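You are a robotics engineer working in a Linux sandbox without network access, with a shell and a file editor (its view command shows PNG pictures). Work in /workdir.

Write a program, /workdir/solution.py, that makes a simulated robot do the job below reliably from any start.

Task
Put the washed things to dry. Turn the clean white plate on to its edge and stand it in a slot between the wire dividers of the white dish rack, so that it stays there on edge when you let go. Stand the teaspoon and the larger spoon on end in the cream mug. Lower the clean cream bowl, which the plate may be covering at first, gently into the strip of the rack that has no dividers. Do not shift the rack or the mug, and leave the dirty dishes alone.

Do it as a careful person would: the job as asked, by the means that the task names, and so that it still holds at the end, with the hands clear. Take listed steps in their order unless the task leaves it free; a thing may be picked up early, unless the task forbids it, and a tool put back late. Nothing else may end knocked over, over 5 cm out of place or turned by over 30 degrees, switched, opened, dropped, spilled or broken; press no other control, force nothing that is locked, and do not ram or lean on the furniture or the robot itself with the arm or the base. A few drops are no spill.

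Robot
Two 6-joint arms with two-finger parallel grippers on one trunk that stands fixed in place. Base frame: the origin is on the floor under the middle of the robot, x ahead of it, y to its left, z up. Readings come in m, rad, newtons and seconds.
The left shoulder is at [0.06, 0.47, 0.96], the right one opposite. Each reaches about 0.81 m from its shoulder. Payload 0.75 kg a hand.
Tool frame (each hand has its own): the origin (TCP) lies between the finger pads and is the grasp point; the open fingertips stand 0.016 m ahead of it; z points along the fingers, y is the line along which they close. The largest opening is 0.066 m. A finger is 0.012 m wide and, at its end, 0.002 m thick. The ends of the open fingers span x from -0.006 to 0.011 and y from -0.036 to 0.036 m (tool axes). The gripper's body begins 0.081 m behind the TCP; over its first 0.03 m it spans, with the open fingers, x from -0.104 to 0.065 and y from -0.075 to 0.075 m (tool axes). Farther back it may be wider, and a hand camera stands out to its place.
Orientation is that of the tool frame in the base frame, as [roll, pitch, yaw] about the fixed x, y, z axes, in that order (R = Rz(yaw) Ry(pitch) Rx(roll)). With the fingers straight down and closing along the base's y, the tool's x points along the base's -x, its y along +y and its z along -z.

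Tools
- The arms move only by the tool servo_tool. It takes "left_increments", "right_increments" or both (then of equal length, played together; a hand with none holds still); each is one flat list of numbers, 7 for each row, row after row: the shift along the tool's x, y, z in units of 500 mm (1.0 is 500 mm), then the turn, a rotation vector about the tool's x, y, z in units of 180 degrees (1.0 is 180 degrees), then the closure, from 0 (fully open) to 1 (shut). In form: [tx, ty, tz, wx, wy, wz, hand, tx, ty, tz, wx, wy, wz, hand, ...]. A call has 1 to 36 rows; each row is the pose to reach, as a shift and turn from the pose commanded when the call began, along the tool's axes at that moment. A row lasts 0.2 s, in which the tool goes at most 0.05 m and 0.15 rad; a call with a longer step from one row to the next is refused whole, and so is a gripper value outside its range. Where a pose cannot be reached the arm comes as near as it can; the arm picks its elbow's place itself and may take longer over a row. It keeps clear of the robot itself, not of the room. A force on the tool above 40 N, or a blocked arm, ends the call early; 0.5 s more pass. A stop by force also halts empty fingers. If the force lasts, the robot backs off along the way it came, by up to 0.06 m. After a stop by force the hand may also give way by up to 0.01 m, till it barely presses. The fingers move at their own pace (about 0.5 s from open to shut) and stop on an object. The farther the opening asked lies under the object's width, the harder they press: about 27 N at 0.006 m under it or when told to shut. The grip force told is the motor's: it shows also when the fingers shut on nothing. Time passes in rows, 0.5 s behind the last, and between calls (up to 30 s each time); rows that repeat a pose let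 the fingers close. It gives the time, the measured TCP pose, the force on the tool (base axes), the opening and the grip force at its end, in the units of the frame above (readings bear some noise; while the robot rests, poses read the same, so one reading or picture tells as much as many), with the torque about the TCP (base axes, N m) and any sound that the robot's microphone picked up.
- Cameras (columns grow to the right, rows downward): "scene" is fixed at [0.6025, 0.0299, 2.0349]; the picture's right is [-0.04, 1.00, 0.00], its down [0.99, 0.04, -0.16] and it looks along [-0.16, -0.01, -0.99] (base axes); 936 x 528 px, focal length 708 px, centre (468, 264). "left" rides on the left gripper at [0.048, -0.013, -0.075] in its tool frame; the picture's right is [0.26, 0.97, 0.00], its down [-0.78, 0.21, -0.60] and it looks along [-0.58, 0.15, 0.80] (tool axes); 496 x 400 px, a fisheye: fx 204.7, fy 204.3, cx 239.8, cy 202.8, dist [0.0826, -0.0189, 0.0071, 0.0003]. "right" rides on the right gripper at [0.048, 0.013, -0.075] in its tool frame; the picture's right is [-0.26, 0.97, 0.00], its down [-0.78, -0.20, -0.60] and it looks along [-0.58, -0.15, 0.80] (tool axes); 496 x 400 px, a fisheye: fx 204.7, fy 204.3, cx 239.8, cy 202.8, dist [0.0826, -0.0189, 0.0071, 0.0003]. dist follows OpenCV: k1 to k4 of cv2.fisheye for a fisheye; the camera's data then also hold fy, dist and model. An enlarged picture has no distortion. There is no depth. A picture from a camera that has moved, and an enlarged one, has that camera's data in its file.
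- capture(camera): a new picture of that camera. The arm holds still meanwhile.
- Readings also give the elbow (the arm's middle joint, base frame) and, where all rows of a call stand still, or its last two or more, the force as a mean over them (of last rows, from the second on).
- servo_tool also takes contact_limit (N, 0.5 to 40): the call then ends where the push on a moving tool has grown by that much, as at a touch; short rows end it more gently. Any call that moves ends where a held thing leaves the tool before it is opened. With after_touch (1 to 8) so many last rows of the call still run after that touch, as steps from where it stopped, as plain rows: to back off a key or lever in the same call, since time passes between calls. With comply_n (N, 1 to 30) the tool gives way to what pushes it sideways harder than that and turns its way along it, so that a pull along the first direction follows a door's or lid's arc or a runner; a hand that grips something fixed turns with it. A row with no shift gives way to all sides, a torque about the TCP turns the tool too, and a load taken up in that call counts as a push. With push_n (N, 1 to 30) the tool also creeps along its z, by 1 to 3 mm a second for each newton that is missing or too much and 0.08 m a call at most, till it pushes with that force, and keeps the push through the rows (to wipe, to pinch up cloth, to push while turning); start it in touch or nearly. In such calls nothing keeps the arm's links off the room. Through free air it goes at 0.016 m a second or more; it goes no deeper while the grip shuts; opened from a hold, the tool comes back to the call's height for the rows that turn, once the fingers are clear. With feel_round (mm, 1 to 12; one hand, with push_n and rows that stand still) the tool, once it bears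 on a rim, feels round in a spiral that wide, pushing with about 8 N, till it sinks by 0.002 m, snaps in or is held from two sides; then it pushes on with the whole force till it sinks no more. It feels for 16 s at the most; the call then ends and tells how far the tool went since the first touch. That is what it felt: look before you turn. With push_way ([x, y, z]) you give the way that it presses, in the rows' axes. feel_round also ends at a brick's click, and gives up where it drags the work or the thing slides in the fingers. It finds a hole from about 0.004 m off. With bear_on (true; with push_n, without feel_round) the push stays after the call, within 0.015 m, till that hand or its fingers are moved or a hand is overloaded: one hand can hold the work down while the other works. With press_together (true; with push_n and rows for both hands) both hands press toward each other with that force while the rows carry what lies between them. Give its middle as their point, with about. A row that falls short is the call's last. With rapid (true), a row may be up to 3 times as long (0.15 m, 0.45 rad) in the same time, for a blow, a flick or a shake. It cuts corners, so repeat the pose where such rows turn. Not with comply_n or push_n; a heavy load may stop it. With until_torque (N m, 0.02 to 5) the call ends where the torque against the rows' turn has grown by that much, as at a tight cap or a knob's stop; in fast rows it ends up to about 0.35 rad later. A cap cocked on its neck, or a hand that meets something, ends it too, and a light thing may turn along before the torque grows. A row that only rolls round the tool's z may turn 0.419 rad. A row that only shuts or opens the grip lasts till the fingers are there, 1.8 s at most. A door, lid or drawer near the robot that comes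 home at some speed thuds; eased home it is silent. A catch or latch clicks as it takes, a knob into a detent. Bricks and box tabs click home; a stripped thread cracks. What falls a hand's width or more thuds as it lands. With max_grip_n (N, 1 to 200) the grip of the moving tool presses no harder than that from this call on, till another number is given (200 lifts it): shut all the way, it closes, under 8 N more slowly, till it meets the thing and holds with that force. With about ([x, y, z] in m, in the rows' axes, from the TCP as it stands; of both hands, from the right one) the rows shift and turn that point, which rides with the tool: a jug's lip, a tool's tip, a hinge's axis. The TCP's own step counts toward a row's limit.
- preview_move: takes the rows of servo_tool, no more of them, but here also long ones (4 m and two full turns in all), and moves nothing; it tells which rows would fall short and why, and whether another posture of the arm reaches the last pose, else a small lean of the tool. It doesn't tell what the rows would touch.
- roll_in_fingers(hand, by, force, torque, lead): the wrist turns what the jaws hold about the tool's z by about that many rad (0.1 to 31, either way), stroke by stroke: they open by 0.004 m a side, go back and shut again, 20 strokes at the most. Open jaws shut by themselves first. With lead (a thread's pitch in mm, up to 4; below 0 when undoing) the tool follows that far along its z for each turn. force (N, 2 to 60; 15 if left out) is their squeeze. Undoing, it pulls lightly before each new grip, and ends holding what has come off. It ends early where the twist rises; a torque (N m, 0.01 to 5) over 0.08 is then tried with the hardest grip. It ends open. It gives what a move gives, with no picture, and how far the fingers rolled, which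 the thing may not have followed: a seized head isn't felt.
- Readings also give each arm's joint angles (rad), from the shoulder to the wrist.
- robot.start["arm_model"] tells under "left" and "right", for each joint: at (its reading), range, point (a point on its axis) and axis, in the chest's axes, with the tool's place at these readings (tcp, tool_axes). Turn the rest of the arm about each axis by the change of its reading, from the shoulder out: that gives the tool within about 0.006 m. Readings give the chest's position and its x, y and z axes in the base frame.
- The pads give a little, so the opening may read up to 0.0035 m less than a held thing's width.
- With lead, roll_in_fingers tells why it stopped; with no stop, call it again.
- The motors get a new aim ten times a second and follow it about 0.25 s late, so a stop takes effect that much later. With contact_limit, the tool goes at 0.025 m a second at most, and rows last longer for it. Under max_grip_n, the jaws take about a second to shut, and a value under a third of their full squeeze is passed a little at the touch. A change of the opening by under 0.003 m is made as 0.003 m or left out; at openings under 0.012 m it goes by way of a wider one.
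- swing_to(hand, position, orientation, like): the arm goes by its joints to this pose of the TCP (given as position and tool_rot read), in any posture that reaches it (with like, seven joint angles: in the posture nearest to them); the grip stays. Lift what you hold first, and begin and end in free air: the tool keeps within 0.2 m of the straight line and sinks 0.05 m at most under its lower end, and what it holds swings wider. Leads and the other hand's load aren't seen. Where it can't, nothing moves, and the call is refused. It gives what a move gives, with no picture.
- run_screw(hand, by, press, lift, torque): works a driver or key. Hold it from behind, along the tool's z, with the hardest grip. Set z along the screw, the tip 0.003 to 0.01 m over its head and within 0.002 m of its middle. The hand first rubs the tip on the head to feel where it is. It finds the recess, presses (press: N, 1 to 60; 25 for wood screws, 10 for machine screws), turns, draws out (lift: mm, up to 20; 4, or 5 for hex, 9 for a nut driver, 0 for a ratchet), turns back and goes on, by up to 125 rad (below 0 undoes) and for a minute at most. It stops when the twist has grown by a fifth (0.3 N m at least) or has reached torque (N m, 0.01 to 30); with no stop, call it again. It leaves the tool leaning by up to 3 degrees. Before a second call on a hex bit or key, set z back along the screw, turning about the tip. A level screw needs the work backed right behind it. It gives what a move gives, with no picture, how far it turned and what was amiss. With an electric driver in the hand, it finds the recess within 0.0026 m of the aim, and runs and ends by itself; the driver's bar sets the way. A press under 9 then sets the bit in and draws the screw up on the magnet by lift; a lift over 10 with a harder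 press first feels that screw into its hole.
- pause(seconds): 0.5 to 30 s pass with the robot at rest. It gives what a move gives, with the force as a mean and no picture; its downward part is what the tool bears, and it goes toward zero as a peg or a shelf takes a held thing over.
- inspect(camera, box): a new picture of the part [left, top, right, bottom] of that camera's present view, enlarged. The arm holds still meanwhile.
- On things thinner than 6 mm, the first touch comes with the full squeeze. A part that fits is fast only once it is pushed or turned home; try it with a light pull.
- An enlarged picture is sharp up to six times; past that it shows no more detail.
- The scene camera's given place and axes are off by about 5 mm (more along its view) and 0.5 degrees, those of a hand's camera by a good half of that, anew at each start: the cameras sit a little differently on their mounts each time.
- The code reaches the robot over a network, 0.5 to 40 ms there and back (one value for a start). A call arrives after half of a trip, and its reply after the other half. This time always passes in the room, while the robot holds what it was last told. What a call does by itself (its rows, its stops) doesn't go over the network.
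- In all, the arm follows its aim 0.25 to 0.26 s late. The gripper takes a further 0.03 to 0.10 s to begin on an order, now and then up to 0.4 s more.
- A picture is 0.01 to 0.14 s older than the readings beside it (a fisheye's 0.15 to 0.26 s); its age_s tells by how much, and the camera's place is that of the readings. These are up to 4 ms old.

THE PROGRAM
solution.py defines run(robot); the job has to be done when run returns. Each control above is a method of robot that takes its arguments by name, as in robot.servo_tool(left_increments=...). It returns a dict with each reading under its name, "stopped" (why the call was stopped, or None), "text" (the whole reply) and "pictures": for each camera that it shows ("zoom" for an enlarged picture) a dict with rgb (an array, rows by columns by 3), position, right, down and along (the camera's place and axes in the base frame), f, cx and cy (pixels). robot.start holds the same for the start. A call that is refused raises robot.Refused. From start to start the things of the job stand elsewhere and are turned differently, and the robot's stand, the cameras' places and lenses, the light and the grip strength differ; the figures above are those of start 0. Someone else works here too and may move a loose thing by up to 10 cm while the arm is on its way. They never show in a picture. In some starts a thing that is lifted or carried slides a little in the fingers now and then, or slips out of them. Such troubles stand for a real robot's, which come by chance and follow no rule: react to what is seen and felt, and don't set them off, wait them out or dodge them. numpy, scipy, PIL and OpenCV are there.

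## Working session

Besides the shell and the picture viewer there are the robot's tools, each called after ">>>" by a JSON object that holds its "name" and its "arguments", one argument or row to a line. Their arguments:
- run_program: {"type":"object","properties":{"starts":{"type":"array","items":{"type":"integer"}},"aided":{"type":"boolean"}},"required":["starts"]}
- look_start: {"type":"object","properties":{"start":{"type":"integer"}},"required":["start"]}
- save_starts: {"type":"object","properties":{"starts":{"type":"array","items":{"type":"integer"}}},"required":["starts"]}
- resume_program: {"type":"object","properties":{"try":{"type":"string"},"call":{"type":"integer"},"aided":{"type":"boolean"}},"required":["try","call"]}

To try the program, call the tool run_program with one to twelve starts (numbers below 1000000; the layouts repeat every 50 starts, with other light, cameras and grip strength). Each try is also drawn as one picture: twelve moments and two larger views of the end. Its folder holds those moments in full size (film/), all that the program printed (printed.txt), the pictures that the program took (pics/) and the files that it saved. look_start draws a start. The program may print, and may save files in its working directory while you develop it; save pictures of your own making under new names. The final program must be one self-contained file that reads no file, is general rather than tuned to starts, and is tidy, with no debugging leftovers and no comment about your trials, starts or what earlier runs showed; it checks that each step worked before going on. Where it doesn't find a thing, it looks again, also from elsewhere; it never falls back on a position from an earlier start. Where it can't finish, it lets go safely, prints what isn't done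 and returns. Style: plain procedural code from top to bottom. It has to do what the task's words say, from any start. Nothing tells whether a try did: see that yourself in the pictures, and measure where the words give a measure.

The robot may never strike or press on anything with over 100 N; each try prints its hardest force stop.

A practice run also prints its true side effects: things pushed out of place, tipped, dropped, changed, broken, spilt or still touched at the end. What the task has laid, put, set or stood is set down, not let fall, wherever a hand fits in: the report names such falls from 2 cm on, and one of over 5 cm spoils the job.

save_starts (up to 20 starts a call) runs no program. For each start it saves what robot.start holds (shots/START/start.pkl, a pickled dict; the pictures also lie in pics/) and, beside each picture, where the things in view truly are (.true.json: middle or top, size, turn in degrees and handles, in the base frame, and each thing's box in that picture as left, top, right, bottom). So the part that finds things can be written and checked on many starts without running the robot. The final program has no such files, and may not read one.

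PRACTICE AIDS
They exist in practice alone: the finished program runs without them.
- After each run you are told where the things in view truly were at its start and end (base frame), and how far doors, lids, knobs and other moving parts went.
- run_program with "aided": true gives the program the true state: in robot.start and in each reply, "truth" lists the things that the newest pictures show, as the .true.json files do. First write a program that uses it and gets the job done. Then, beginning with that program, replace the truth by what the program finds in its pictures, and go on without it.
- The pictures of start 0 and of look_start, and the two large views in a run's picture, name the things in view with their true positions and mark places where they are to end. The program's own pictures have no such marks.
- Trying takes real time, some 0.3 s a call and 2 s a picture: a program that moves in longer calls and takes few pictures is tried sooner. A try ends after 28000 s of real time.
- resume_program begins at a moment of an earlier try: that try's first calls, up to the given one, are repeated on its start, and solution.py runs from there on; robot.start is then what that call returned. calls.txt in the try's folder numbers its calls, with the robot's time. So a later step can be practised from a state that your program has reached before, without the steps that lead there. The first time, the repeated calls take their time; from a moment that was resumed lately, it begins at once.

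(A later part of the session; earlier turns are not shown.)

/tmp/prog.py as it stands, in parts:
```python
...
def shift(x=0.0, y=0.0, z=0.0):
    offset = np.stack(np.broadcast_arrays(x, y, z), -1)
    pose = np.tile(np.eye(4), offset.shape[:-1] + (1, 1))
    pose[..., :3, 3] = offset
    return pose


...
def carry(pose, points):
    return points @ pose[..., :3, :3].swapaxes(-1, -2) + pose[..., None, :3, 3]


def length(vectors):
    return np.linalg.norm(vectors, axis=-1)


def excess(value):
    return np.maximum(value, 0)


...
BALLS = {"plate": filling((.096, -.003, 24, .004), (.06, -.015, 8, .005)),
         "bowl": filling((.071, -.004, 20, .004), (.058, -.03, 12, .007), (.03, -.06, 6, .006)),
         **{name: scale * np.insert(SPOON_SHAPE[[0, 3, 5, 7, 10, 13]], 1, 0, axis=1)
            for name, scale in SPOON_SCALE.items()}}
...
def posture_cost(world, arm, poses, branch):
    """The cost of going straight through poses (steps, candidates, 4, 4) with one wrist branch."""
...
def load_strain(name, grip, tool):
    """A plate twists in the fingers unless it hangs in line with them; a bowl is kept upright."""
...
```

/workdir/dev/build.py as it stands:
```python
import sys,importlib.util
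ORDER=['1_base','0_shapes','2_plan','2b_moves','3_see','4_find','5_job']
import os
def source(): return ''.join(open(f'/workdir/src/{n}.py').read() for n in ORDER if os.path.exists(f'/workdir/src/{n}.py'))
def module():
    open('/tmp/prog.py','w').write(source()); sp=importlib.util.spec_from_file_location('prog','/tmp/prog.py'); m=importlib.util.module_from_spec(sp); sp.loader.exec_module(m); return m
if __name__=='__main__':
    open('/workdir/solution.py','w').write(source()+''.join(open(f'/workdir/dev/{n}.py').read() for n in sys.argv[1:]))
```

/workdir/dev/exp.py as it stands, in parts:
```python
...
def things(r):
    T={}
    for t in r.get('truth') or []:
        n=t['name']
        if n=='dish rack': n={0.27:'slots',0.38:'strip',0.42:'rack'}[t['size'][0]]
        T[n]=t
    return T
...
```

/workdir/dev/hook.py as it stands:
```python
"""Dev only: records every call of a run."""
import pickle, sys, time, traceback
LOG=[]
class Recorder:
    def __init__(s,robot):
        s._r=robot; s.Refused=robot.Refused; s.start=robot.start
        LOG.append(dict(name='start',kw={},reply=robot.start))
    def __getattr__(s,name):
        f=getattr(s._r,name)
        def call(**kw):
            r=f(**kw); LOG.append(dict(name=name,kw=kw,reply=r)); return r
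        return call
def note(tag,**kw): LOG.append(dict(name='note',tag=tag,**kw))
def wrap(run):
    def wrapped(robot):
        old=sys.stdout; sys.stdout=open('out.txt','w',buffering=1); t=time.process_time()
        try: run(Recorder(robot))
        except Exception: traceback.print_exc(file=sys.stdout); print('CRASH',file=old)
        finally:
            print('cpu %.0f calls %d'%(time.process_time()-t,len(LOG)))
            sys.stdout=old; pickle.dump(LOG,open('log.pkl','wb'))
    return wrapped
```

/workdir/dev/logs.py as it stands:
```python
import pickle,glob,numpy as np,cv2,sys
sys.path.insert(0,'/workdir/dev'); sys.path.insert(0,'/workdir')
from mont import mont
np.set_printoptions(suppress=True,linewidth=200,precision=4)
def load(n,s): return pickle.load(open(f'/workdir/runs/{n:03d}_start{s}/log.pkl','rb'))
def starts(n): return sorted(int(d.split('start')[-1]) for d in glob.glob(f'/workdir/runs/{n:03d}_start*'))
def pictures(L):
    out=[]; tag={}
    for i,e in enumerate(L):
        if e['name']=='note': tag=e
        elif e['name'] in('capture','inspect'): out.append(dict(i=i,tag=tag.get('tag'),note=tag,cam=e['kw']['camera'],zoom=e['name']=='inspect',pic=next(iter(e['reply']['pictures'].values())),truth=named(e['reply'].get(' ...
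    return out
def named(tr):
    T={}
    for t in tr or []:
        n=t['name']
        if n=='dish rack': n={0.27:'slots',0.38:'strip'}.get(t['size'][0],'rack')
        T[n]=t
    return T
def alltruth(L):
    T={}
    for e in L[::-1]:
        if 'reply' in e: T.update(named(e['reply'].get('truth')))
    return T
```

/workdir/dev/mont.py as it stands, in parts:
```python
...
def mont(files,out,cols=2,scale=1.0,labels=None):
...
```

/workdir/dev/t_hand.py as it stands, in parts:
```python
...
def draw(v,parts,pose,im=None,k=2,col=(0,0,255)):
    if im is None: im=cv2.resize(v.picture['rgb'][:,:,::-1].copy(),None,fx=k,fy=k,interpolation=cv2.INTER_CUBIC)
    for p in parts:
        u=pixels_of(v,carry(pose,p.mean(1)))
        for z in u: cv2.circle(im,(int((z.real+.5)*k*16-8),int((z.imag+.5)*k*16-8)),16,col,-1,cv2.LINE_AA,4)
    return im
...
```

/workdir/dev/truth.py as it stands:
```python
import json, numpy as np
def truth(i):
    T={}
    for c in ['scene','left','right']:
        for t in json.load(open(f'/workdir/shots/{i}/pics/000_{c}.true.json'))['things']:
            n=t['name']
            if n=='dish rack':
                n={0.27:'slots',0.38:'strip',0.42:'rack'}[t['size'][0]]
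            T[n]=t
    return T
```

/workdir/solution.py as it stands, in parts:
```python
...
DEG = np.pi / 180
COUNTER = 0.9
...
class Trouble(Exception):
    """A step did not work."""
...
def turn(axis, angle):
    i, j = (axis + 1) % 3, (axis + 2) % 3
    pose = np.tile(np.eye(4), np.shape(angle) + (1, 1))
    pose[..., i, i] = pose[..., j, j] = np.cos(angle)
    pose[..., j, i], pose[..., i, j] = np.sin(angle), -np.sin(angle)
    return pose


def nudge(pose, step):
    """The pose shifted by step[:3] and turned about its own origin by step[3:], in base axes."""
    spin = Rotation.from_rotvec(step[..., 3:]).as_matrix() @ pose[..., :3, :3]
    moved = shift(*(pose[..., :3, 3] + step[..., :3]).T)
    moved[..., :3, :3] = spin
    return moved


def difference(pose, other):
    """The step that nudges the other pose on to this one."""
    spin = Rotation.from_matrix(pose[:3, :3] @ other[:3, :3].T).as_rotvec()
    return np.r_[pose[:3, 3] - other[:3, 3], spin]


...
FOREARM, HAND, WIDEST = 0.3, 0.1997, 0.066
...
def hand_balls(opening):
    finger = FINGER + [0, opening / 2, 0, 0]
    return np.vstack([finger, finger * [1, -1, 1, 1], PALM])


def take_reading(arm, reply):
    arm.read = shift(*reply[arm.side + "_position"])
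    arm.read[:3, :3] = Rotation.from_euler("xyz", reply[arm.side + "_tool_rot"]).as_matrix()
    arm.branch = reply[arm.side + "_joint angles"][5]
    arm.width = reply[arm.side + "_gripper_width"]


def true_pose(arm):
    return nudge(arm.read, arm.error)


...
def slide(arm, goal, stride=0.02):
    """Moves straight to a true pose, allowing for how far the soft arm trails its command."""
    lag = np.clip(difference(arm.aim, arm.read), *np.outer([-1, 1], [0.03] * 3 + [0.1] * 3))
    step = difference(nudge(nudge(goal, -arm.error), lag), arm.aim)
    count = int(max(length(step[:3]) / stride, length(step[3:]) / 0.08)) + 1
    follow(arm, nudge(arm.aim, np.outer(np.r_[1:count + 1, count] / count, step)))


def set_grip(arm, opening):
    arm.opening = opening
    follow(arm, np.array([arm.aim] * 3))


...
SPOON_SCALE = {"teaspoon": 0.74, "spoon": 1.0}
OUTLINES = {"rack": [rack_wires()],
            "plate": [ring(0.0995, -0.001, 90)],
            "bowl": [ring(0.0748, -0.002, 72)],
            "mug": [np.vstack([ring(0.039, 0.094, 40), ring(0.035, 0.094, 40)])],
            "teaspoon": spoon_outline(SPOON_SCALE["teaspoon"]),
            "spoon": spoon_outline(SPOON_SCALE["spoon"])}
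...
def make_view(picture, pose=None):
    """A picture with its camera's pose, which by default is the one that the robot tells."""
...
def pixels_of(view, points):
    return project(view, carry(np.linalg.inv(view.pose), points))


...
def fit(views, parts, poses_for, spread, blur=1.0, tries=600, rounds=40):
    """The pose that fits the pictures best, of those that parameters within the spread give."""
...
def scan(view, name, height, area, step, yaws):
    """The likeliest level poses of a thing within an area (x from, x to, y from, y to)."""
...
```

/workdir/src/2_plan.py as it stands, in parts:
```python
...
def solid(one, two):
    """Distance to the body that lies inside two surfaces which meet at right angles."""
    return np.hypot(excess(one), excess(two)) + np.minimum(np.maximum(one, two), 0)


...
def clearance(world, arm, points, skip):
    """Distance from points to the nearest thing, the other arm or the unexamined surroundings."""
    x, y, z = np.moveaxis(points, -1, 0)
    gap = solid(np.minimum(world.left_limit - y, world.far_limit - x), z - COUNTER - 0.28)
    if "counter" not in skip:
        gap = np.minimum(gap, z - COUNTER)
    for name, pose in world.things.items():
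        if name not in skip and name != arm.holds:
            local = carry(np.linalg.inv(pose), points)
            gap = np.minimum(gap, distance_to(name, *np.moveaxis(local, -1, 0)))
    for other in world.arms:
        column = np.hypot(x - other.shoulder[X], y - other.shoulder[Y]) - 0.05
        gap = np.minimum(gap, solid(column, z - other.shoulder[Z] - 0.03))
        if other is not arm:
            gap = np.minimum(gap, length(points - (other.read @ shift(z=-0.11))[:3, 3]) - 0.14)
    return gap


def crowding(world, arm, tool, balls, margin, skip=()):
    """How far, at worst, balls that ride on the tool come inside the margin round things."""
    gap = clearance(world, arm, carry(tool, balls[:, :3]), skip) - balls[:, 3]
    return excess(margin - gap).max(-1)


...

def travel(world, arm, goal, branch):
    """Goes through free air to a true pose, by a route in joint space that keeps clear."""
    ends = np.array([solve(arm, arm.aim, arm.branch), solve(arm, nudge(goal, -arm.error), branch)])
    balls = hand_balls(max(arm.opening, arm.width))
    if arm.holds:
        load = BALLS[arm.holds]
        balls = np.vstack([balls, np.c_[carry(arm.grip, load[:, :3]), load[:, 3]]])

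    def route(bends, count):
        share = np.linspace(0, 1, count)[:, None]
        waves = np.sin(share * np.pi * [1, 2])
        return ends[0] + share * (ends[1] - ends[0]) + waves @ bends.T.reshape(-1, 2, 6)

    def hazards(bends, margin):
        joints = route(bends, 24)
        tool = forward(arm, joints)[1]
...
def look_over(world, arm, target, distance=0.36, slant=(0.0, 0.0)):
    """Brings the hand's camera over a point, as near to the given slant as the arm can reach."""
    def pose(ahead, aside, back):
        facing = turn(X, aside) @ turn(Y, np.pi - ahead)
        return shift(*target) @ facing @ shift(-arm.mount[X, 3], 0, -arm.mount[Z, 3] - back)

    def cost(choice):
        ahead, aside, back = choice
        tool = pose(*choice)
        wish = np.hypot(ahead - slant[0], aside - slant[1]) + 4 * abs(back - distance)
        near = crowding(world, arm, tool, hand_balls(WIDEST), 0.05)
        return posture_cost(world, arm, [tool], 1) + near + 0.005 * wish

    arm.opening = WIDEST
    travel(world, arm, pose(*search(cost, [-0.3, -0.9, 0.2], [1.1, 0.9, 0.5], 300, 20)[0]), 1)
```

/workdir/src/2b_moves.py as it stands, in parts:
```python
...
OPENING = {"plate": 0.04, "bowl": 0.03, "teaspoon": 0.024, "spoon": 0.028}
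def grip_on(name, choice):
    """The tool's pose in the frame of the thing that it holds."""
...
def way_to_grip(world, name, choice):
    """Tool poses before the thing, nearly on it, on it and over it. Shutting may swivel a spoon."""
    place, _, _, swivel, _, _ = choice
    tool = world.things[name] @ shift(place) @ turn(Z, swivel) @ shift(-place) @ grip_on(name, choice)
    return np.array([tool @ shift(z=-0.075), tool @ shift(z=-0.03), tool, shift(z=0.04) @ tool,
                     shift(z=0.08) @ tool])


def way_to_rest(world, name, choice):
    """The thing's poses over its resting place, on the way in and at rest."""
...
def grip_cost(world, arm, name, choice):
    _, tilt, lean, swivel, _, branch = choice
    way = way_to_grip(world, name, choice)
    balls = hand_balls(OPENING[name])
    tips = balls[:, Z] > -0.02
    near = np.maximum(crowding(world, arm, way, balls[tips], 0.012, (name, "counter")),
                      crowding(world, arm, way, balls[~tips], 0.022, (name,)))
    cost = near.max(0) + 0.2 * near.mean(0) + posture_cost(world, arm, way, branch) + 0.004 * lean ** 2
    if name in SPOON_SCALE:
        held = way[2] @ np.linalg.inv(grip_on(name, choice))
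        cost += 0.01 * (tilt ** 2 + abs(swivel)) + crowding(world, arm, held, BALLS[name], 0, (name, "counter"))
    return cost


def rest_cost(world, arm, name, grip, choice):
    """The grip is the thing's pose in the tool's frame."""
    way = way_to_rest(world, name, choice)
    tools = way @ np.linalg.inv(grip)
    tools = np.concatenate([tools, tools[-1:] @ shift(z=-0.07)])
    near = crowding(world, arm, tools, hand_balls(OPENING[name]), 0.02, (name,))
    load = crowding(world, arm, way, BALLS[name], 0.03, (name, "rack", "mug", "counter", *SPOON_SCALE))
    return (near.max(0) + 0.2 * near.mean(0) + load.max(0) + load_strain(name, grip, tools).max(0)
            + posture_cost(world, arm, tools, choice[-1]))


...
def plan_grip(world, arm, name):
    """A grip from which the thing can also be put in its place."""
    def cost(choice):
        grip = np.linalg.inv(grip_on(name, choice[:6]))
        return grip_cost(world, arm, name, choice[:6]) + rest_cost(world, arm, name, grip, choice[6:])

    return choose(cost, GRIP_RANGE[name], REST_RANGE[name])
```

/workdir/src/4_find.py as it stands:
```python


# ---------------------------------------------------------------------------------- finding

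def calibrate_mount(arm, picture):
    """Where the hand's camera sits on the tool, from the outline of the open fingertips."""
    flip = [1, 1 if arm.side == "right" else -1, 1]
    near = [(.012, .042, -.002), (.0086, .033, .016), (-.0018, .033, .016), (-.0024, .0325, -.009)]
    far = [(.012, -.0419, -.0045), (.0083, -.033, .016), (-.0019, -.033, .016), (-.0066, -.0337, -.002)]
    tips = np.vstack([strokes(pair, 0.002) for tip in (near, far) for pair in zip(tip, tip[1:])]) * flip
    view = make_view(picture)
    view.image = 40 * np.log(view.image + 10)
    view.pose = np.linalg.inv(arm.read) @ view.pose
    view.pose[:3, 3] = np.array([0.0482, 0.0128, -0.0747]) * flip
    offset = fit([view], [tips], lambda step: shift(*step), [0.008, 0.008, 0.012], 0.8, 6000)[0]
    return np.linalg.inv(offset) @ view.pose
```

```bash
cd /workdir; python3 - <<'E'
s=open('src/2b_moves.py').read()
s=s.replace('''    return (near.max(0) + 0.2 * near.mean(0) + load.max(0) + load_strain(name, grip, tools).max(0)
            + posture_cost(world, arm, tools, choice[-1]))
''','''    cost = near.max(0) + 0.2 * near.mean(0) + load.max(0) + load_strain(name, grip, tools).max(0)
    if name == "plate":  # The near end of the strip is left free for the bowl.
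        to_rack = np.linalg.inv(world.things["rack"])
        near_end = np.sign(carry(to_rack, arm.shoulder[None])[0, Y])
        cost += 0.3 * excess(near_end * (to_rack @ way[-1])[..., Y, 3] + 0.02)
    return cost + posture_cost(world, arm, tools, choice[-1])
''')
open('src/2b_moves.py','w').write(s)
E
(python3 dev/t_plan.py "range(0,20)" plate bowl > /tmp/p1.txt & python3 dev/t_plan.py "range(20,40)" plate bowl > /tmp/p2.txt; wait); cat /tmp/p1.txt /tmp/p2.txt | awk '$3>0.003 || $2=="missing" || $1<4 || $1==11'; cat /tmp/p1.txt /tmp/p2.txt | wc -l
```

```text
0 pla 0.039 G -0.414  18 -10   0 -1 -1 gap 15 post 0.001 | R 2.34   54    0 -1 +1 gap 26 post 0.001 z [ 0.72 -0.3  -0.62] y -0.01 1.8s
0 bow 0.022 G -0.818  13  -5   0 +1 +1 gap 22 post 0.000 | R 0.12  -39    0 +1 +1 gap 1 post 0.001 z [ 0.11 -0.22 -0.97] y 0.13 2.0s
1 pla 0.012 G 0.087  18 -10   0 +1 +1 gap 14 post 0.001 | R 3.14  228    0 +1 +1 gap 71 post 0.001 z [ 0.4  -0.34 -0.85] y -0.01 1.9s
1 bow 0.001 G 0.824  15  -4   0 -1 +1 gap 26 post 0.000 | R -0.12  113    0 -1 +1 gap 20 post 0.001 z [ 0.27 -0.05 -0.96] y 0.10 2.0s
2 pla 0.025 G 0.014  18 -10   0 -1 +1 gap 15 post 0.001 | R 2.21   41    0 -1 +1 gap 59 post 0.001 z [ 0.59 -0.3  -0.75] y -0.01 1.9s
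2 bow 0.015 G -0.277  13  11   0 -1 +1 gap 59 post 0.001 | R 0.12   89    0 +1 +1 gap 8 post 0.001 z [ 0.24  0.16 -0.96] y 0.13 2.0s
3 pla 0.040 G -0.041  18 -10   0 -1 +1 gap 15 post 0.001 | R 4.35   46    0 -1 +1 gap 61 post 0.001 z [ 0.56 -0.3  -0.77] y -0.00 1.8s
3 bow 0.040 G -0.257  13 -17   0 -1 +1 gap 47 post 0.001 | R 0.12  -68    0 +1 +1 gap 2 post 0.001 z [ 0.31 -0.18 -0.93] y 0.08 2.1s
4 pla 0.011 G 0.234  18 -10   0 +1 +1 gap 14 post 0.002 | R 2.31   38    0 -1 +1 gap 70 post 0.001 z [ 0.44 -0.3  -0.84] y 0.04 1.9s
4 bow 0.007 G -2.444  13   2   0 +1 +1 gap 55 post 0.001 | R 0.12  222    0 -1 +1 gap 15 post 0.001 z [ 0.07  0.22 -0.97] y 0.18 2.0s
5 pla 0.011 G 0.236  18 -10   0 +1 +1 gap 14 post 0.002 | R 2.17   38    0 -1 +1 gap 70 post 0.001 z [ 0.44 -0.3  -0.84] y 0.04 1.9s
6 pla 0.018 G 0.120  18 -10   0 +1 +1 gap 14 post 0.001 | R 1.65  228    0 +1 +1 gap 72 post 0.001 z [ 0.4  -0.3  -0.86] y 0.03 1.9s
6 bow 0.019 G -0.180  16   1   0 +1 +1 gap 44 post 0.001 | R -0.10  175    0 +1 +1 gap 21 post 0.001 z [ 0.26 -0.08 -0.96] y 0.12 1.9s
7 pla 0.010 G -0.001  18 -10   0 -1 +1 gap 15 post 0.001 | R 2.47   52    0 -1 +1 gap 67 post 0.000 z [ 0.44 -0.3  -0.84] y 0.04 2.0s
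7 bow 0.004 G -2.289  13  10   0 +1 +1 gap 53 post 0.001 | R 0.12  216    0 -1 +1 gap 17 post 0.001 z [ 0.2   0.2  -0.96] y 0.18 2.0s
8 pla 0.032 G -0.100  18 -10   0 -1 +1 gap 15 post 0.001 | R 2.49   42    0 -1 +1 gap 44 post 0.001 z [ 0.65 -0.3  -0.69] y -0.01 1.9s
8 bow 0.014 G 0.096  13  13   0 +1 +1 gap 36 post 0.001 | R 0.12   66    0 -1 +1 gap 9 post 0.001 z [ 0.29  0.14 -0.95] y 0.13 2.1s
9 pla 0.039 G 0.007  18 -10   0 -1 +1 gap 15 post 0.001 | R 1.77   30    0 -1 +1 gap 26 post 0.001 z [ 0.72 -0.3  -0.62] y -0.01 2.0s
9 bow 0.022 G -0.592  13  -3   0 +1 +1 gap 26 post 0.000 | R 0.12  -51    0 -1 +1 gap 1 post 0.001 z [ 0.07 -0.22 -0.97] y 0.13 2.0s
10 pla 0.031 G 0.015  18 -10   0 -1 +1 gap 15 post 0.001 | R 1.85   35    0 -1 +1 gap 44 post 0.000 z [ 0.65 -0.3  -0.69] y -0.01 2.0s
10 bow 0.014 G 0.381  13  14   0 +1 +1 gap 73 post 0.001 | R 0.12   50    0 +1 +1 gap 8 post 0.001 z [ 0.3   0.13 -0.95] y 0.13 2.2s
11 pla 0.002 G 0.116  18   2   0 +1 +1 gap 15 post 0.001 | R 1.38  110    0 -1 +1 gap 76 post 0.001 z [ 0.31 -0.4  -0.86] y 0.09 2.0s
11 bow 0.009 G -0.080  13   7   0 +1 +1 gap 34 post 0.001 | R 0.07 -113    0 +1 +1 gap 13 post 0.001 z [ 0.14 -0.22 -0.97] y -0.03 2.0s
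12 pla 0.046 G 0.006  18 -10   0 -1 +1 gap 15 post 0.001 | R 2.96   32    0 -1 +1 gap 31 post 0.001 z [ 0.7  -0.3  -0.64] y -0.03 1.9s
12 bow 0.022 G 0.037  13 -15   0 -1 +1 gap 22 post 0.001 | R 0.12  -84    0 -1 +1 gap 2 post 0.001 z [ 0.28 -0.18 -0.94] y 0.08 2.0s
13 pla 0.046 G -0.095  18 -10   0 -1 +1 gap 15 post 0.001 | R 2.84   37    0 -1 +1 gap 31 post 0.001 z [ 0.7  -0.3  -0.64] y -0.03 1.9s
13 bow 0.022 G -0.073  13  12   0 +1 +1 gap 22 post 0.001 | R 0.12  -94    0 -1 +1 gap 2 post 0.001 z [-0.23 -0.19 -0.95] y 0.08 1.9s
14 pla 0.004 G -0.134  18  -8   0 -1 +1 gap 15 post 0.001 | R 2.50   65    0 -1 +1 gap 71 post 0.000 z [ 0.37 -0.33 -0.87] y 0.07 2.0s
14 bow 0.004 G 0.034  13  11   0 +1 +1 gap 37 post 0.001 | R 0.12   84    0 +1 +1 gap 18 post 0.001 z [ 0.21  0.2  -0.96] y 0.22 2.0s
15 pla 0.026 G 0.144  18 -10   0 +1 +1 gap 14 post 0.002 | R 2.50   33    0 -1 +1 gap 43 post 0.001 z [ 0.59 -0.3  -0.75] y -0.01 2.0s
15 bow 0.015 G 1.009  13   7   0 +1 -1 gap 21 post 0.004 | R 0.12   13    0 +1 +1 gap 12 post 0.001 z [ 0.19  0.17 -0.97] y 0.13 2.1s
16 pla 0.043 G 0.050  18 -10   0 -1 +1 gap 15 post 0.001 | R 5.98   51    0 -1 +1 gap 69 post 0.001 z [ 0.42 -0.3  -0.86] y 0.05 2.2s
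16 bow 0.008 G -0.135  15 -21   0 -1 +1 gap 38 post 0.001 | R -0.04  -84    0 -1 +1 gap 15 post 0.001 z [ 0.36 -0.25 -0.9 ] y -0.11 2.1s
17 pla 0.027 G 0.040  18 -10   0 -1 +1 gap 15 post 0.001 | R 2.25   38    0 -1 +1 gap 55 post 0.000 z [ 0.61 -0.3  -0.73] y -0.02 2.1s
17 bow 0.014 G 0.200  13   6   0 +1 +1 gap 72 post 0.001 | R 0.12   56    0 +1 +1 gap 9 post 0.001 z [ 0.18  0.17 -0.97] y 0.12 2.1s
18 pla 0.042 G 0.077  18 -10   0 -1 +1 gap 15 post 0.001 | R 5.98   50    0 -1 +1 gap 69 post 0.001 z [ 0.42 -0.28 -0.86] y 0.05 2.0s
18 bow 0.010 G -0.341  16 -21   0 -1 -1 gap 64 post 0.002 | R -0.06  -73    0 +1 +1 gap 14 post 0.001 z [ 0.37 -0.24 -0.9 ] y -0.12 2.1s
19 pla 0.014 G 0.071  18 -10   0 +1 -1 gap 14 post 0.002 | R 2.46   46    0 -1 +1 gap 68 post 0.001 z [ 0.43 -0.35 -0.83] y 0.01 2.0s
19 bow 0.006 G 0.128  15  15   0 +1 +1 gap 37 post 0.001 | R 0.12   81    0 -1 +1 gap 16 post 0.001 z [ 0.28  0.22 -0.93] y 0.16 2.0s
20 pla 0.032 G 0.013  18 -10   0 -1 +1 gap 15 post 0.001 | R 2.18   36    0 -1 +1 gap 44 post 0.001 z [ 0.65 -0.3  -0.69] y -0.01 1.7s
20 bow 0.018 G 0.234  13  15   0 -1 +1 gap 79 post 0.001 | R 0.12   60    0 -1 +1 gap 5 post 0.001 z [ 0.31  0.14 -0.94] y 0.13 1.9s
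21 pla 0.010 G 0.011  18 -10   0 -1 +1 gap 15 post 0.001 | R 1.79   51    0 -1 +1 gap 67 post 0.000 z [ 0.44 -0.3  -0.84] y 0.04 1.9s
22 pla 0.011 G 0.233  18 -10   0 +1 +1 gap 14 post 0.002 | R 1.86   38    0 -1 +1 gap 70 post 0.001 z [ 0.44 -0.3  -0.84] y 0.04 1.9s
22 bow 0.004 G 0.158  13  10   0 +1 +1 gap 54 post 0.001 | R 0.12   76    0 -1 +1 gap 18 post 0.001 z [ 0.19  0.21 -0.96] y 0.18 2.0s
23 pla 0.012 G -0.069  18 -10   0 -1 +1 gap 15 post 0.001 | R 2.01   54    0 -1 +1 gap 66 post 0.000 z [ 0.47 -0.3  -0.83] y 0.06 1.8s
24 pla 0.026 G 0.217  18 -10   0 +1 +1 gap 14 post 0.001 | R 3.22   35    0 -1 +1 gap 65 post 0.001 z [ 0.5  -0.3  -0.81] y 0.02 1.9s
24 bow 0.022 G 0.048  13  15   0 +1 +1 gap 27 post 0.001 | R 0.12 -101    0 +1 +1 gap 2 post 0.000 z [-0.28 -0.18 -0.94] y 0.13 2.0s
25 pla 0.008 G 0.241  18  -4   0 +1 +1 gap 15 post 0.001 | R 2.85  227    0 +1 +1 gap 77 post 0.001 z [ 0.36 -0.35 -0.87] y 0.01 2.0s
26 pla 0.025 G -0.040  18 -10   0 -1 +1 gap 15 post 0.001 | R 3.11   50    0 -1 +1 gap 64 post 0.001 z [ 0.5  -0.3  -0.81] y 0.02 2.0s
26 bow 0.012 G -0.058  14   8   0 +1 +1 gap 34 post 0.001 | R 0.12   73    0 +1 +1 gap 10 post 0.001 z [ 0.22  0.18 -0.96] y 0.13 2.0s
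27 pla 0.020 G 0.067  18 -10   0 -1 +1 gap 15 post 0.001 | R 2.42  229    0 +1 +1 gap 66 post 0.001 z [ 0.45 -0.26 -0.85] y 0.01 2.0s
27 bow 0.019 G -0.568  13  -5   0 +1 +1 gap 33 post 0.000 | R -0.11 -167    0 -1 +1 gap 23 post 0.001 z [ 0.24  0.04 -0.97] y 0.10 2.0s
28 pla 0.032 G -0.100  18 -10   0 -1 +1 gap 15 post 0.001 | R 2.49   42    0 -1 +1 gap 44 post 0.001 z [ 0.65 -0.3  -0.69] y -0.01 1.9s
28 bow 0.014 G 0.096  13  13   0 +1 +1 gap 36 post 0.001 | R 0.12   66    0 -1 +1 gap 9 post 0.001 z [ 0.29  0.14 -0.95] y 0.13 2.1s
29 pla 0.039 G 0.007  18 -10   0 -1 +1 gap 15 post 0.001 | R 1.77   30    0 -1 +1 gap 26 post 0.001 z [ 0.72 -0.3  -0.62] y -0.01 2.0s
29 bow 0.022 G -0.604  13  -2   0 +1 +1 gap 24 post 0.000 | R 0.12  -51    0 -1 +1 gap 1 post 0.001 z [ 0.06 -0.22 -0.97] y 0.13 2.0s
30 pla 0.046 G -0.013  18 -10   0 -1 +1 gap 15 post 0.001 | R 3.43   33    0 -1 +1 gap 31 post 0.001 z [ 0.7  -0.3  -0.64] y -0.03 1.9s
30 bow 0.022 G -0.074  13  12   0 +1 +1 gap 22 post 0.001 | R 0.12  -94    0 +1 +1 gap 2 post 0.001 z [-0.23 -0.19 -0.95] y 0.08 2.1s
31 pla 0.010 G 0.008  18 -10   0 -1 +1 gap 15 post 0.001 | R 1.71   51    0 -1 +1 gap 67 post 0.000 z [ 0.44 -0.3  -0.84] y 0.04 2.1s
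32 pla 0.040 G -0.034  18 -10   0 -1 +1 gap 15 post 0.001 | R 2.97   39    0 -1 +1 gap 46 post 0.001 z [ 0.65 -0.3  -0.7 ] y -0.03 2.1s
32 bow 0.022 G 0.046  13 -14   0 -1 +1 gap 22 post 0.001 | R 0.12  -85    0 -1 +1 gap 2 post 0.001 z [ 0.28 -0.18 -0.94] y 0.08 2.1s
33 pla 0.040 G -0.070  18 -10   0 -1 +1 gap 15 post 0.001 | R 3.40   41    0 -1 +1 gap 46 post 0.001 z [ 0.64 -0.3  -0.7 ] y -0.03 2.0s
33 bow 0.022 G 0.009  13  15   0 +1 +1 gap 22 post 0.001 | R 0.12  -98    0 -1 +1 gap 2 post 0.001 z [-0.28 -0.18 -0.94] y 0.08 2.0s
34 pla 0.026 G 0.233  18 -10   0 +1 +1 gap 14 post 0.002 | R 2.31   28    0 -1 +1 gap 43 post 0.001 z [ 0.59 -0.3  -0.75] y -0.01 2.1s
34 bow 0.022 G 4.000  13  10   0 +1 +1 gap 51 post 0.001 | R 0.12   32    0 -1 +1 gap 1 post 0.000 z [-0.2  -0.19 -0.96] y 0.13 2.1s
35 pla 0.020 G 0.104  18 -10   0 +1 +1 gap 14 post 0.001 | R 2.19  228    0 +1 +1 gap 71 post 0.001 z [ 0.43 -0.27 -0.86] y 0.02 1.9s
35 bow 0.019 G -0.549  15  -4   0 +1 +1 gap 27 post 0.001 | R -0.12  193    0 +1 +1 gap 22 post 0.001 z [ 0.26 -0.   -0.97] y 0.11 2.0s
36 pla 0.040 G -0.027  18 -10   0 -1 +1 gap 15 post 0.001 | R 5.10   51    0 -1 +1 gap 65 post 0.001 z [ 0.47 -0.3  -0.83] y 0.03 2.2s
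36 bow 0.013 G -0.303  17 -26   0 -1 +1 gap 32 post 0.001 | R -0.09  -76    0 +1 +1 gap 10 post 0.001 z [ 0.42 -0.29 -0.86] y -0.13 2.2s
37 pla 0.012 G -0.469  18 -10   0 -1 +1 gap 15 post 0.002 | R 2.34   78    0 -1 +1 gap 66 post 0.000 z [ 0.46 -0.3  -0.83] y 0.02 2.1s
38 pla 0.010 G -0.001  18 -10   0 -1 +1 gap 15 post 0.001 | R 1.98   52    0 -1 +1 gap 67 post 0.000 z [ 0.44 -0.3  -0.84] y 0.04 2.1s
38 bow 0.004 G 0.418  13  13   0 +1 +1 gap 81 post 0.001 | R 0.12   63    0 -1 +1 gap 18 post 0.001 z [ 0.24  0.21 -0.95] y 0.18 2.2s
39 pla 0.032 G 0.007  18 -10   0 -1 +1 gap 15 post 0.001 | R 2.46   36    0 -1 +1 gap 44 post 0.001 z [ 0.65 -0.3  -0.69] y -0.01 2.1s
39 bow 0.018 G 0.780  13  16   0 +1 +1 gap 50 post 0.001 | R 0.12   31    0 +1 +1 gap 5 post 0.001 z [ 0.32  0.14 -0.94] y 0.13 2.0s
80
```

```bash
cd /workdir; python3 - <<'E'
s=open('src/2b_moves.py').read()
a=s.index('    if name == "plate":  # The near'); b=s.index('    return cost + posture_cost(world, arm, tools')
s=s[:a]+'''    if name == "plate":  # The bowl will need a spot within reach, well away from the plate.
        spots = carry(world.things["rack"], shift(-0.076, np.arange(-0.11, 0.11, 0.03))[:, :3, 3])
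        aside = abs(carry(np.linalg.inv(way[-1]), spots)[..., Z])
        cost += 0.3 * (excess(length(spots - arm.shoulder) - 0.58) + excess(0.15 - aside)).min(-1)
'''+s[b:]
open('src/2b_moves.py','w').write(s)
E
(python3 dev/t_plan.py "range(0,20)" plate bowl > /tmp/p1.txt & python3 dev/t_plan.py "range(20,40)" plate bowl > /tmp/p2.txt; wait); cat /tmp/p1.txt /tmp/p2.txt | awk '$3>0.006 || $2=="missing"' | cut -c1-140; cat /tmp/p1.txt /tmp/p2.txt | wc -l
```

```text
1 pla 0.018 G 0.093  18 -10   0 +1 +1 gap 14 post 0.001 | R 2.86  227    0 +1 +1 gap 71 post 0.001 z [ 0.4  -0.34 -0.85] y -0.01 1.9s
6 pla 0.024 G 0.112  18 -10   0 +1 +1 gap 14 post 0.001 | R 2.00  228    0 +1 +1 gap 72 post 0.001 z [ 0.4  -0.3  -0.86] y 0.03 1.9s
6 bow 0.019 G -0.180  16   1   0 +1 +1 gap 44 post 0.001 | R -0.10  175    0 +1 +1 gap 21 post 0.001 z [ 0.26 -0.08 -0.96] y 0.12 1.9s
11 bow 0.009 G -0.080  13   7   0 +1 +1 gap 34 post 0.001 | R 0.07 -113    0 +1 +1 gap 13 post 0.001 z [ 0.14 -0.22 -0.97] y -0.03 2.0s
12 pla 0.009 G 0.330  18  -2   0 +1 +1 gap 15 post 0.001 | R 8.49   45    0 -1 +1 gap 51 post 0.001 z [ 0.4  -0.31 -0.86] y 0.12 2.0s
13 pla 0.008 G 0.097  18  -3   0 -1 +1 gap 15 post 0.001 | R 7.69   57    0 -1 +1 gap 48 post 0.001 z [ 0.4  -0.31 -0.86] y 0.12 1.9s
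25 pla 0.012 G 0.086  18 -10   0 +1 +1 gap 14 post 0.001 | R 3.96  226    0 +1 +1 gap 69 post 0.001 z [ 0.43 -0.35 -0.83] y -0.02 2.0s
27 pla 0.026 G 0.086  18 -10   0 -1 +1 gap 15 post 0.001 | R 1.55  228    0 +1 +1 gap 66 post 0.001 z [ 0.46 -0.26 -0.85] y 0.01 2.0s
27 bow 0.019 G -0.568  13  -5   0 +1 +1 gap 33 post 0.000 | R -0.11 -167    0 -1 +1 gap 23 post 0.001 z [ 0.24  0.04 -0.97] y 0.10 1.9s
30 pla 0.008 G 0.097  18  -3   0 -1 +1 gap 15 post 0.001 | R 8.27   57    0 -1 +1 gap 48 post 0.001 z [ 0.4  -0.31 -0.86] y 0.12 1.9s
35 pla 0.026 G 0.101  18 -10   0 +1 +1 gap 14 post 0.001 | R 1.74  228    0 +1 +1 gap 71 post 0.001 z [ 0.43 -0.27 -0.86] y 0.02 1.9s
35 bow 0.019 G -0.549  15  -4   0 +1 +1 gap 27 post 0.001 | R -0.12  193    0 +1 +1 gap 22 post 0.001 z [ 0.26 -0.   -0.97] y 0.11 1.9s
80
```

```bash
cd /workdir
cat >> src/4_find.py <<'E'


def look(arm, centre=None, radius=0.0):
    """A view through the hand's camera, enlarged round a point if one is given."""
    camera = true_pose(arm) @ arm.mount
    if centre is None:
        return make_view(arm.robot.capture(camera=arm.side)["pictures"][arm.side], camera)
    whole = make_view(arm.robot.start["pictures"][arm.side], camera)
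    pixels = pixels_of(whole, centre + radius * np.vstack([np.eye(3), -np.eye(3)]))
    size = np.array(whole.image.shape[1::-1])
    low = np.clip([pixels.real.min(), pixels.imag.min()], 0, size - 60)
    high = np.clip([pixels.real.max(), pixels.imag.max()], low + 60, size)
    reply = arm.robot.inspect(camera=arm.side, box=[int(edge) for edge in (*low, *high)])
    return make_view(reply["pictures"]["zoom"], camera)


def find_rack(robot):
    """The rack's pose in the scene camera's picture, or None."""
    whole = make_view(robot.capture(camera="scene")["pictures"]["scene"])
    corners = np.array([(x, y, z) for x in (0.18, 0.72) for y in (-0.35, 0.35) for z in (0.9, 1.03)])
    pixels = pixels_of(whole, corners)
    box = np.clip([pixels.real.min(), pixels.imag.min(), pixels.real.max(), pixels.imag.max()],
                  0, whole.image.shape[1::-1] * 2)
    view = make_view(robot.inspect(camera="scene", box=[int(edge) for edge in box])["pictures"]["zoom"])
    guesses = scan(view, "rack", COUNTER, (0.25, 0.7, -0.35, 0.35), 0.004, np.arange(0, 360, 2) * DEG)
    pose, score = max((fit([view], OUTLINES["rack"], lambda step: nudge(guess, step.T),
                           [0.03] * 3 + [0.12, 0.12, 0.08], 2, 4000, 100) for guess in guesses),
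                      key=lambda found: found[1])
    if length(pose[Z, :2]) < 2.3 * DEG:
        pose = shift(*pose[:2, 3], COUNTER) @ turn(Z, np.arctan2(pose[Y, X], pose[X, X]))
    return pose if score > 0.3 else None


def orient(world, arm, view, reach, swing):
    """Corrects the arm's readings so that the rack is where the view shows it. Tells if it was."""
    hand, rack = true_pose(arm), world.things["rack"]
    seen, score = fit([view], OUTLINES["rack"], lambda step: hand @ np.linalg.inv(nudge(hand, step.T)) @ rack,
                      [reach] * 3 + [swing] * 3, 1.5, 12000, 100)
    error = difference(rack @ np.linalg.inv(seen) @ hand, arm.read)
    print("orient", arm.side, round(score, 2), (error[:3] * 1000).round(), (error[3:] / DEG).round(1))
    if score > 0.35:
        arm.error = error
        view.pose = true_pose(arm) @ arm.mount
    return score > 0.35


def refine(view, name, guess, reach):
    """The pose near the guess at which a thing that stands or lies on the counter fits the view."""
    if name in SPOON_SCALE:
        return fit([view], OUTLINES[name], lambda step: shift(*step[:2]) @ guess @ turn(Z, step[2]),
                   [reach, reach, 0.15], 1.2, 3000)
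    return fit([view], OUTLINES[name], lambda step: shift(*step) @ guess, [reach, reach, 0.006], 1.2, 3000)
E
cat > src/5_job.py <<'E'


# ---------------------------------------------------------------------------------- the job

HELD_WIDTH = {"plate": (0.0015, 0.012), "bowl": (0.0015, 0.012), "teaspoon": (0.0015, 0.014),
              "spoon": (0.0015, 0.016)}


def settle(arm, goal, stride=0.02):
    """Slides to a true pose and makes up for what is missing."""
    for _ in range(4):
        slide(arm, goal, stride)
        miss = difference(goal, true_pose(arm))
        if length(miss[:3]) < 0.0025 and length(miss[3:]) < 1.5 * DEG:
            break
    print("settle", _, (miss[:3] * 1000).round(1), (miss[3:] / DEG).round(1))


def sight(world, arm, name, view):
    """Tells if a thing is still in its place, and corrects the arm's readings by what is left."""
    guess = world.things[name]
    pose, score = refine(view, name, guess, 0.02)
    miss = pose[:3, 3] - guess[:3, 3]
    print("sight", name, round(score, 2), (miss * 1000).round(1))
    if score < 0.2:
        return False
    arm.error[:3] -= miss
    world.things[name] = shift(*-miss) @ pose
    return True


def pick(world, arm, name):
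    choice, cost = plan_grip(world, arm, name)
    print("grip", name, choice.round(2), round(cost, 3))
    arm.opening = WIDEST
    travel(world, arm, way_to_grip(world, name, choice[:6])[0], choice[5])
    if not sight(world, arm, name, look(arm)):
        raise Trouble(f"the {name} is not where it was")
    way = way_to_grip(world, name, choice[:6])
    set_grip(arm, OPENING[name])
    settle(arm, way[1])
    slide(arm, way[2] @ shift(z=0.002 * (name in SPOON_SCALE)), 0.01)
    print("at grip", (difference(way[2], true_pose(arm))[:3] * 1000).round(1))
    set_grip(arm, 0)
    print("width", arm.width)
    arm.holds, arm.grip = name, np.linalg.inv(grip_on(name, choice[:6]))
    slide(arm, way[3], 0.012)
    slide(arm, way[4])
    print("width", arm.width)
    if not HELD_WIDTH[name][0] < arm.width < HELD_WIDTH[name][1]:
        raise Trouble(f"the {name} is not in the hand")
    return choice[6:]


def measure_grip(arm, view):
    held = true_pose(arm) @ arm.grip
    hand = true_pose(arm)
    seen, score = fit([view], OUTLINES[arm.holds], lambda step: nudge(hand, step.T) @ arm.grip,
                      [0.012] * 3 + [0.3] * 3, 1.2, 6000, 60)
    miss = difference(seen, held)
    print("in hand", round(score, 2), (miss[:3] * 1000).round(), (miss[3:] / DEG).round())
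    if score > 0.3:
        arm.grip = np.linalg.inv(hand) @ seen


def put(world, arm, name, choice):
    if name in SPOON_SCALE:
        look_over(world, arm, world.things["mug"][:3, 3] + [0, 0, 0.095], 0.24, (0.6, 0))
        sight(world, arm, "mug", look(arm))
    travel(world, arm, way_to_rest(world, name, choice)[0] @ np.linalg.inv(arm.grip), choice[-1])
    view = look(arm)
    if name not in SPOON_SCALE:
        orient(world, arm, view, 0.01, 0.08)
        measure_grip(arm, view)
    way = way_to_rest(world, name, choice)
    tools = way @ np.linalg.inv(arm.grip)
    settle(arm, tools[0])
    witness(world, arm, "hover")
    settle(arm, tools[1], 0.012)
    slide(arm, shift(z=-0.005) @ tools[2], 0.008)
    print("at rest", (difference(tools[2], true_pose(arm))[:3] * 1000).round(1))
    witness(world, arm, "rest")
    set_grip(arm, OPENING[name])
    arm.holds, world.things[name] = None, way[2]
    slide(arm, true_pose(arm) @ shift(z=-0.07), 0.012)
    witness(world, arm, "left")
E
sed -i 's/    arm.opening = WIDEST\n    travel(world, arm, pose/XX/' src/2_plan.py
python3 - <<'E'
s=open('/workdir/src/2_plan.py').read()
s=s.replace('''    arm.opening = WIDEST
    travel(world, arm, pose(''','''    travel(world, arm, pose(''')
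s=s.replace('''        near = crowding(world, arm, tool, hand_balls(WIDEST), 0.05)
''','''        near = crowding(world, arm, tool, outer_balls(arm), 0.05)
''')
s=s.replace('''    balls = hand_balls(max(arm.opening, arm.width))
    if arm.holds:
        load = BALLS[arm.holds]
        balls = np.vstack([balls, np.c_[carry(arm.grip, load[:, :3]), load[:, 3]]])
''','''    balls = outer_balls(arm)
''')
s=s.replace('''def travel(world''','''def outer_balls(arm):
    """The balls of the hand as it is, and of what it holds."""
    balls = hand_balls(max(arm.opening, arm.width))
    if not arm.holds:
        return balls
    load = BALLS[arm.holds]
    return np.vstack([balls, np.c_[carry(arm.grip, load[:, :3]), load[:, 3]]])


def travel(world''')
s=s.replace('''    if "counter" not in skip:''','''    gap = np.minimum(gap, solid(0.55 - x, COUNTER + 0.6 - z))
    if "counter" not in skip:''')
open('/workdir/src/2_plan.py','w').write(s)
s=open('/workdir/src/2b_moves.py').read()
s=s.replace('np.array([tool @ shift(z=-0.075), tool','np.array([tool @ shift(z=-0.07 if name == "plate" else -0.1), tool')
open('/workdir/src/2b_moves.py','w').write(s)
E
cat > dev/aided.py <<'E'

import sys; sys.path.insert(0,'/workdir/dev')
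import hook, logs
np.set_printoptions(suppress=True,linewidth=200)
_look=look
def look(arm,*a):
    hook.note(sys._getframe(1).f_code.co_name,read=arm.read,error=arm.error.copy(),mount=arm.mount,holds=arm.holds,grip=arm.grip,things=dict(W[0].things)); return _look(arm,*a)
W=[]
def witness(world,arm,tag):
    other=[a for a in world.arms if a is not arm][0]
    name=arm.holds or world.last; c=(true_pose(arm)@arm.grip)[:3,3] if arm.holds else world.things[name][:3,3]
    hook.note(tag+' '+name,read=other.read,error=other.error.copy(),mount=other.mount,held=true_pose(arm)@arm.grip,things=dict(world.things)); _look(other,c,.15)
    T=logs.named(hook.LOG[-1]['reply'].get('truth')); t=T.get({'plate':'side plate','bowl':'cereal bowl'}.get(name,name))
    if t:
        P=true_pose(arm)@arm.grip if arm.holds else world.things[name]
        c=(world.fix@P@shift(z={'plate':-.01,'bowl':-.034,'spoon':.009,'teaspoon':.007}[name]))[:3,3]
        print('  true-belief',tag,((t['centre']-c)*1000).round(),'tilt',t['tilt'])
def truepose(world,name):
    T=logs.alltruth(hook.LOG); t=T[name]
    p=shift(*t['centre'][:2],.9)@turn(Z,t['yaw']*DEG)@shift(-.019*(name=='mug'))
    return np.linalg.inv(world.fix)@p
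def main(robot):
    world=SimpleNamespace(things={},arms=[],left_limit=.58,far_limit=.75); W.append(world)
    for side,s in(('left',1),('right',-1)):
        arm=SimpleNamespace(robot=robot,side=side,shoulder=np.array([.06,.47*s,.96]),error=np.zeros(6),opening=WIDEST,holds=None,grip=None)
        take_reading(arm,robot.start); arm.aim=arm.read; arm.mount=calibrate_mount(arm,robot.start['pictures'][side]); world.arms.append(arm)
    left,right=world.arms
    rack=world.things['rack']=find_rack(robot); x,y=rack[:2,3]; world.far_limit=x+.3
    T=logs.alltruth(hook.LOG); tr=shift(*T['strip']['top'][:2],.9)@turn(Z,(T['strip']['yaw']+90)*DEG)@shift(.083)
    world.fix=tr@np.linalg.inv(shift(x,y,.9)@turn(Z,np.arctan2(rack[1,0],rack[0,0]))); hook.note('fix',fix=world.fix)
    look_over(world,right,(x-.05,y-.08,.93),.4,(.25,0)); orient(world,right,look(right),.025,.12)
    for dx,sl in((.02,(.25,0)),(-.10,(.25,0)),(-.04,(.25,.4))):
        look_over(world,right,(x+dx,y-.35,.91),.4,sl); look(right); look(right,np.array([x+dx+.03,y-.35,.91]),.2)
    for n in('mug','teaspoon','spoon'): world.things[n]=truepose(world,n)
    look_over(world,left,(x-.05,y+.08,.93),.4,(.25,0)); orient(world,left,look(left),.025,.12)
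    look_over(world,left,(x+.03,y+.35,.93),.37,(.25,0)); v=look(left)
    C=scan(v,'plate',.982,(.3,.75,.15,.6),.004,[0]); world.things['plate'],sc=max((refine(v,'plate',c,.01) for c in C),key=lambda r:r[1])
    world.things['bowl']=shift(z=-.014)@world.things['plate']; world.left_limit=world.things['plate'][1,3]+.19
    for name in('plate','teaspoon','spoon','bowl'):
        arm,other=(right,left) if name in SPOON_SCALE else (left,right); world.last=name
        k=-1 if arm is right else 1
        if name!='spoon': look_over(world,other,(x+.07,y+(-.33 if k<0 else .08),1.0),.42,(.4,.8*k))
        choice=pick(world,arm,name); put(world,arm,name,choice); arm.opening=WIDEST
        if name!='teaspoon': look_over(world,arm,world.things[name][:3,3],.33,(.3,0)); look(arm)
run=hook.wrap(main)
E
python3 - <<'E'
s=open('/workdir/src/2b_moves.py').read()
s=s.replace('''    near = np.maximum(crowding(world, arm, way, balls[tips], 0.012, (name, "counter")),
                      crowding(world, arm, way, balls[~tips], 0.022, (name,)))''','''    near = np.maximum(crowding(world, arm, way, balls[tips], 0.012, (name, "counter")),
                      crowding(world, arm, way, balls[~tips], 0.022, (name,)))''')
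open('/workdir/src/2b_moves.py','w').write(s)
E
python3 dev/build.py aided; python3 -c "import ast;ast.parse(open('solution.py').read())"
```

```text
(no output)
```

>>> {"name": "run_program", "arguments": {
  "starts": [4],
  "aided": true
}}

```text
start 4: the program ran to its end; ended at 47 s after 26 calls; force stops 0; side effects: none; picture: runs/013_start4/film.png
truly, at the start (base frame, m): side plate middle [0.46, 0.43, 0.972], turned -90.0 degrees; dish rack top [0.448, 0.09, 0.924], turned -90.0 degrees; teaspoon middle [0.339, -0.353, 0.907], turned -4.0 degrees; drying mug top [0.509, -0.291, 0.907], turned -175.0 degrees; spoon middle [0.309, -0.295, 0.909], turned -180.0 degrees; cereal bowl middle [0.46, 0.43, 0.934], turned -90.0 degrees; dish rack top [0.317, 0.05, 0.924], turned -90.0 degrees; dish rack middle [0.4, 0.05, 0.963], turned -90.0 degrees; mug middle [0.491, -0.293, 0.947], turned -175.0 degrees; dish cloth middle [0.39, -0.697, 0.904], its own corners [[0.253, -0.58, 0.903], [0.267, -0.831, 0.904], [0.526, -0.817, 0.905], [0.509, -0.561, 0.903]], 100% lying open; front ring knob middle [0.613, -0.309, 0.913], turned to 0.0 degrees (shut 0.0, open 270.0)
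truly, at the end (base frame, m): side plate middle [0.46, 0.43, 0.972], turned -90.0 degrees; dish rack top [0.448, 0.09, 0.924], turned -90.0 degrees; teaspoon middle [0.339, -0.353, 0.907], turned -4.0 degrees; drying mug top [0.509, -0.291, 0.907], turned -175.0 degrees; spoon middle [0.309, -0.295, 0.909], turned -180.0 degrees; cereal bowl middle [0.46, 0.43, 0.934], turned -90.0 degrees; dish rack top [0.317, 0.05, 0.924], turned -90.0 degrees; spray bottle middle [0.4, 0.705, 1.035], turned -10.0 degrees; spray bottle trigger middle [0.364, 0.711, 1.125], turned to -0.0 degrees (shut 0.0, open 20.0); dish rack middle [0.4, 0.05, 0.963], turned -90.0 degrees; mug middle [0.491, -0.293, 0.947], turned -175.0 degrees; back ring knob middle [0.613, -0.189, 0.913], turned to 0.0 degrees (shut 0.0, open 270.0); front ring knob middle [0.613, -0.309, 0.913], turned to 0.0 degrees (shut 0.0, open 270.0)
truly, parts that move: front ring knob turns from 0 (shut) to 270 (open) degrees: 0 at the start, 0 to 0 on the way, 0 at the end; back ring knob turns from 0 (shut) to 270 (open) degrees: 0 at the start, 0 to 0 on the way, 0 at the end; dishwasher program dial turns from 0 (shut) to 240 (open) degrees: 0 at the start, 0 to 0 on the way, 0 at the end; spray bottle trigger turns from 0 (shut) to 20 (open) degrees: -0 at the start, -0 to -0 on the way, -0 at the end; kitchen scale tare button slides from 0 (shut) to 2 (open) mm: -0 at the start, -0 to -0 on the way, -0 at the end; kettle switch turns from 0 (shut) to 14 (open) degrees: 0 at the start, 0 to 0 on the way, 0 at the end
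CRASH
```

```bash
cd /workdir; cat runs/013_start4/out.txt
```

```text
orient right 0.78 [4. 3. 8.] [-0.4  0.8 -0.5]
orient left 0.75 [ 7. -1. -2.] [ 3.4  1.8 -2.8]
grip plate [ 0.16  0.31 -0.04  0.   -0.19  0.51  8.15  1.1   0.   -0.82  0.17] 0.001
sight plate 0.17 [-12.7  10.8  -4.9]
Traceback (most recent call last):
  File "/workdir/dev/hook.py", line 17, in wrapped
    try: run(Recorder(robot))
         ~~~^^^^^^^^^^^^^^^^^
  File "solution.py", line 787, in main
    choice=pick(world,arm,name); put(world,arm,name,choice); arm.opening=WIDEST
  File "solution.py", line 696, in pick
    raise Trouble(f"the {name} is not where it was")
<run_path>.Trouble: the plate is not where it was
cpu 5 calls 38
```

```bash
cd /workdir; cat > dev/show.py <<'E'
"""show.py run start [tag substrings...]: the logged pictures with believed outlines"""
import sys; sys.path.insert(0,'/workdir/dev')
from t_hand import *
def views(L):
    for p in pictures(L):
        n=p['note']
        if p['cam']=='scene' or 'mount' not in n: continue
        p['view']=make_view(p['pic'],nudge(n['read'],n['error'])@n['mount']); yield p
if __name__=='__main__':
    ims=[];lab=[]
    for s in sys.argv[2].split(','):
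      L=load(int(sys.argv[1]),int(s))
      for p in views(L):
        if not any(t in p['tag'] for t in sys.argv[3:] if t[0]!='-'): continue
        n=p['note']; v=p['view']; im=v.picture['rgb'][:,:,::-1].copy(); th=dict(n['things'])
        if n.get('holds'): th[n['holds']]=nudge(n['read'],n['error'])@n['grip']
        if 'held' in n: th[p['tag'].split()[-1]]=n['held']
        if '-raw' not in sys.argv:
          for k,pose in th.items():
            if k!='rack': draw(v,OUTLINES[k],pose,im,1)
        ims.append(im); lab.append(s+' '+p['tag']+' '+str(n.get('holds') or ''))
    mont(ims,'/workdir/view/a.png',min(4,len(ims)),.85 if len(ims)>3 else 1,lab)
E
python3 dev/show.py 13 4 pick main
```

```text
(no output)
```

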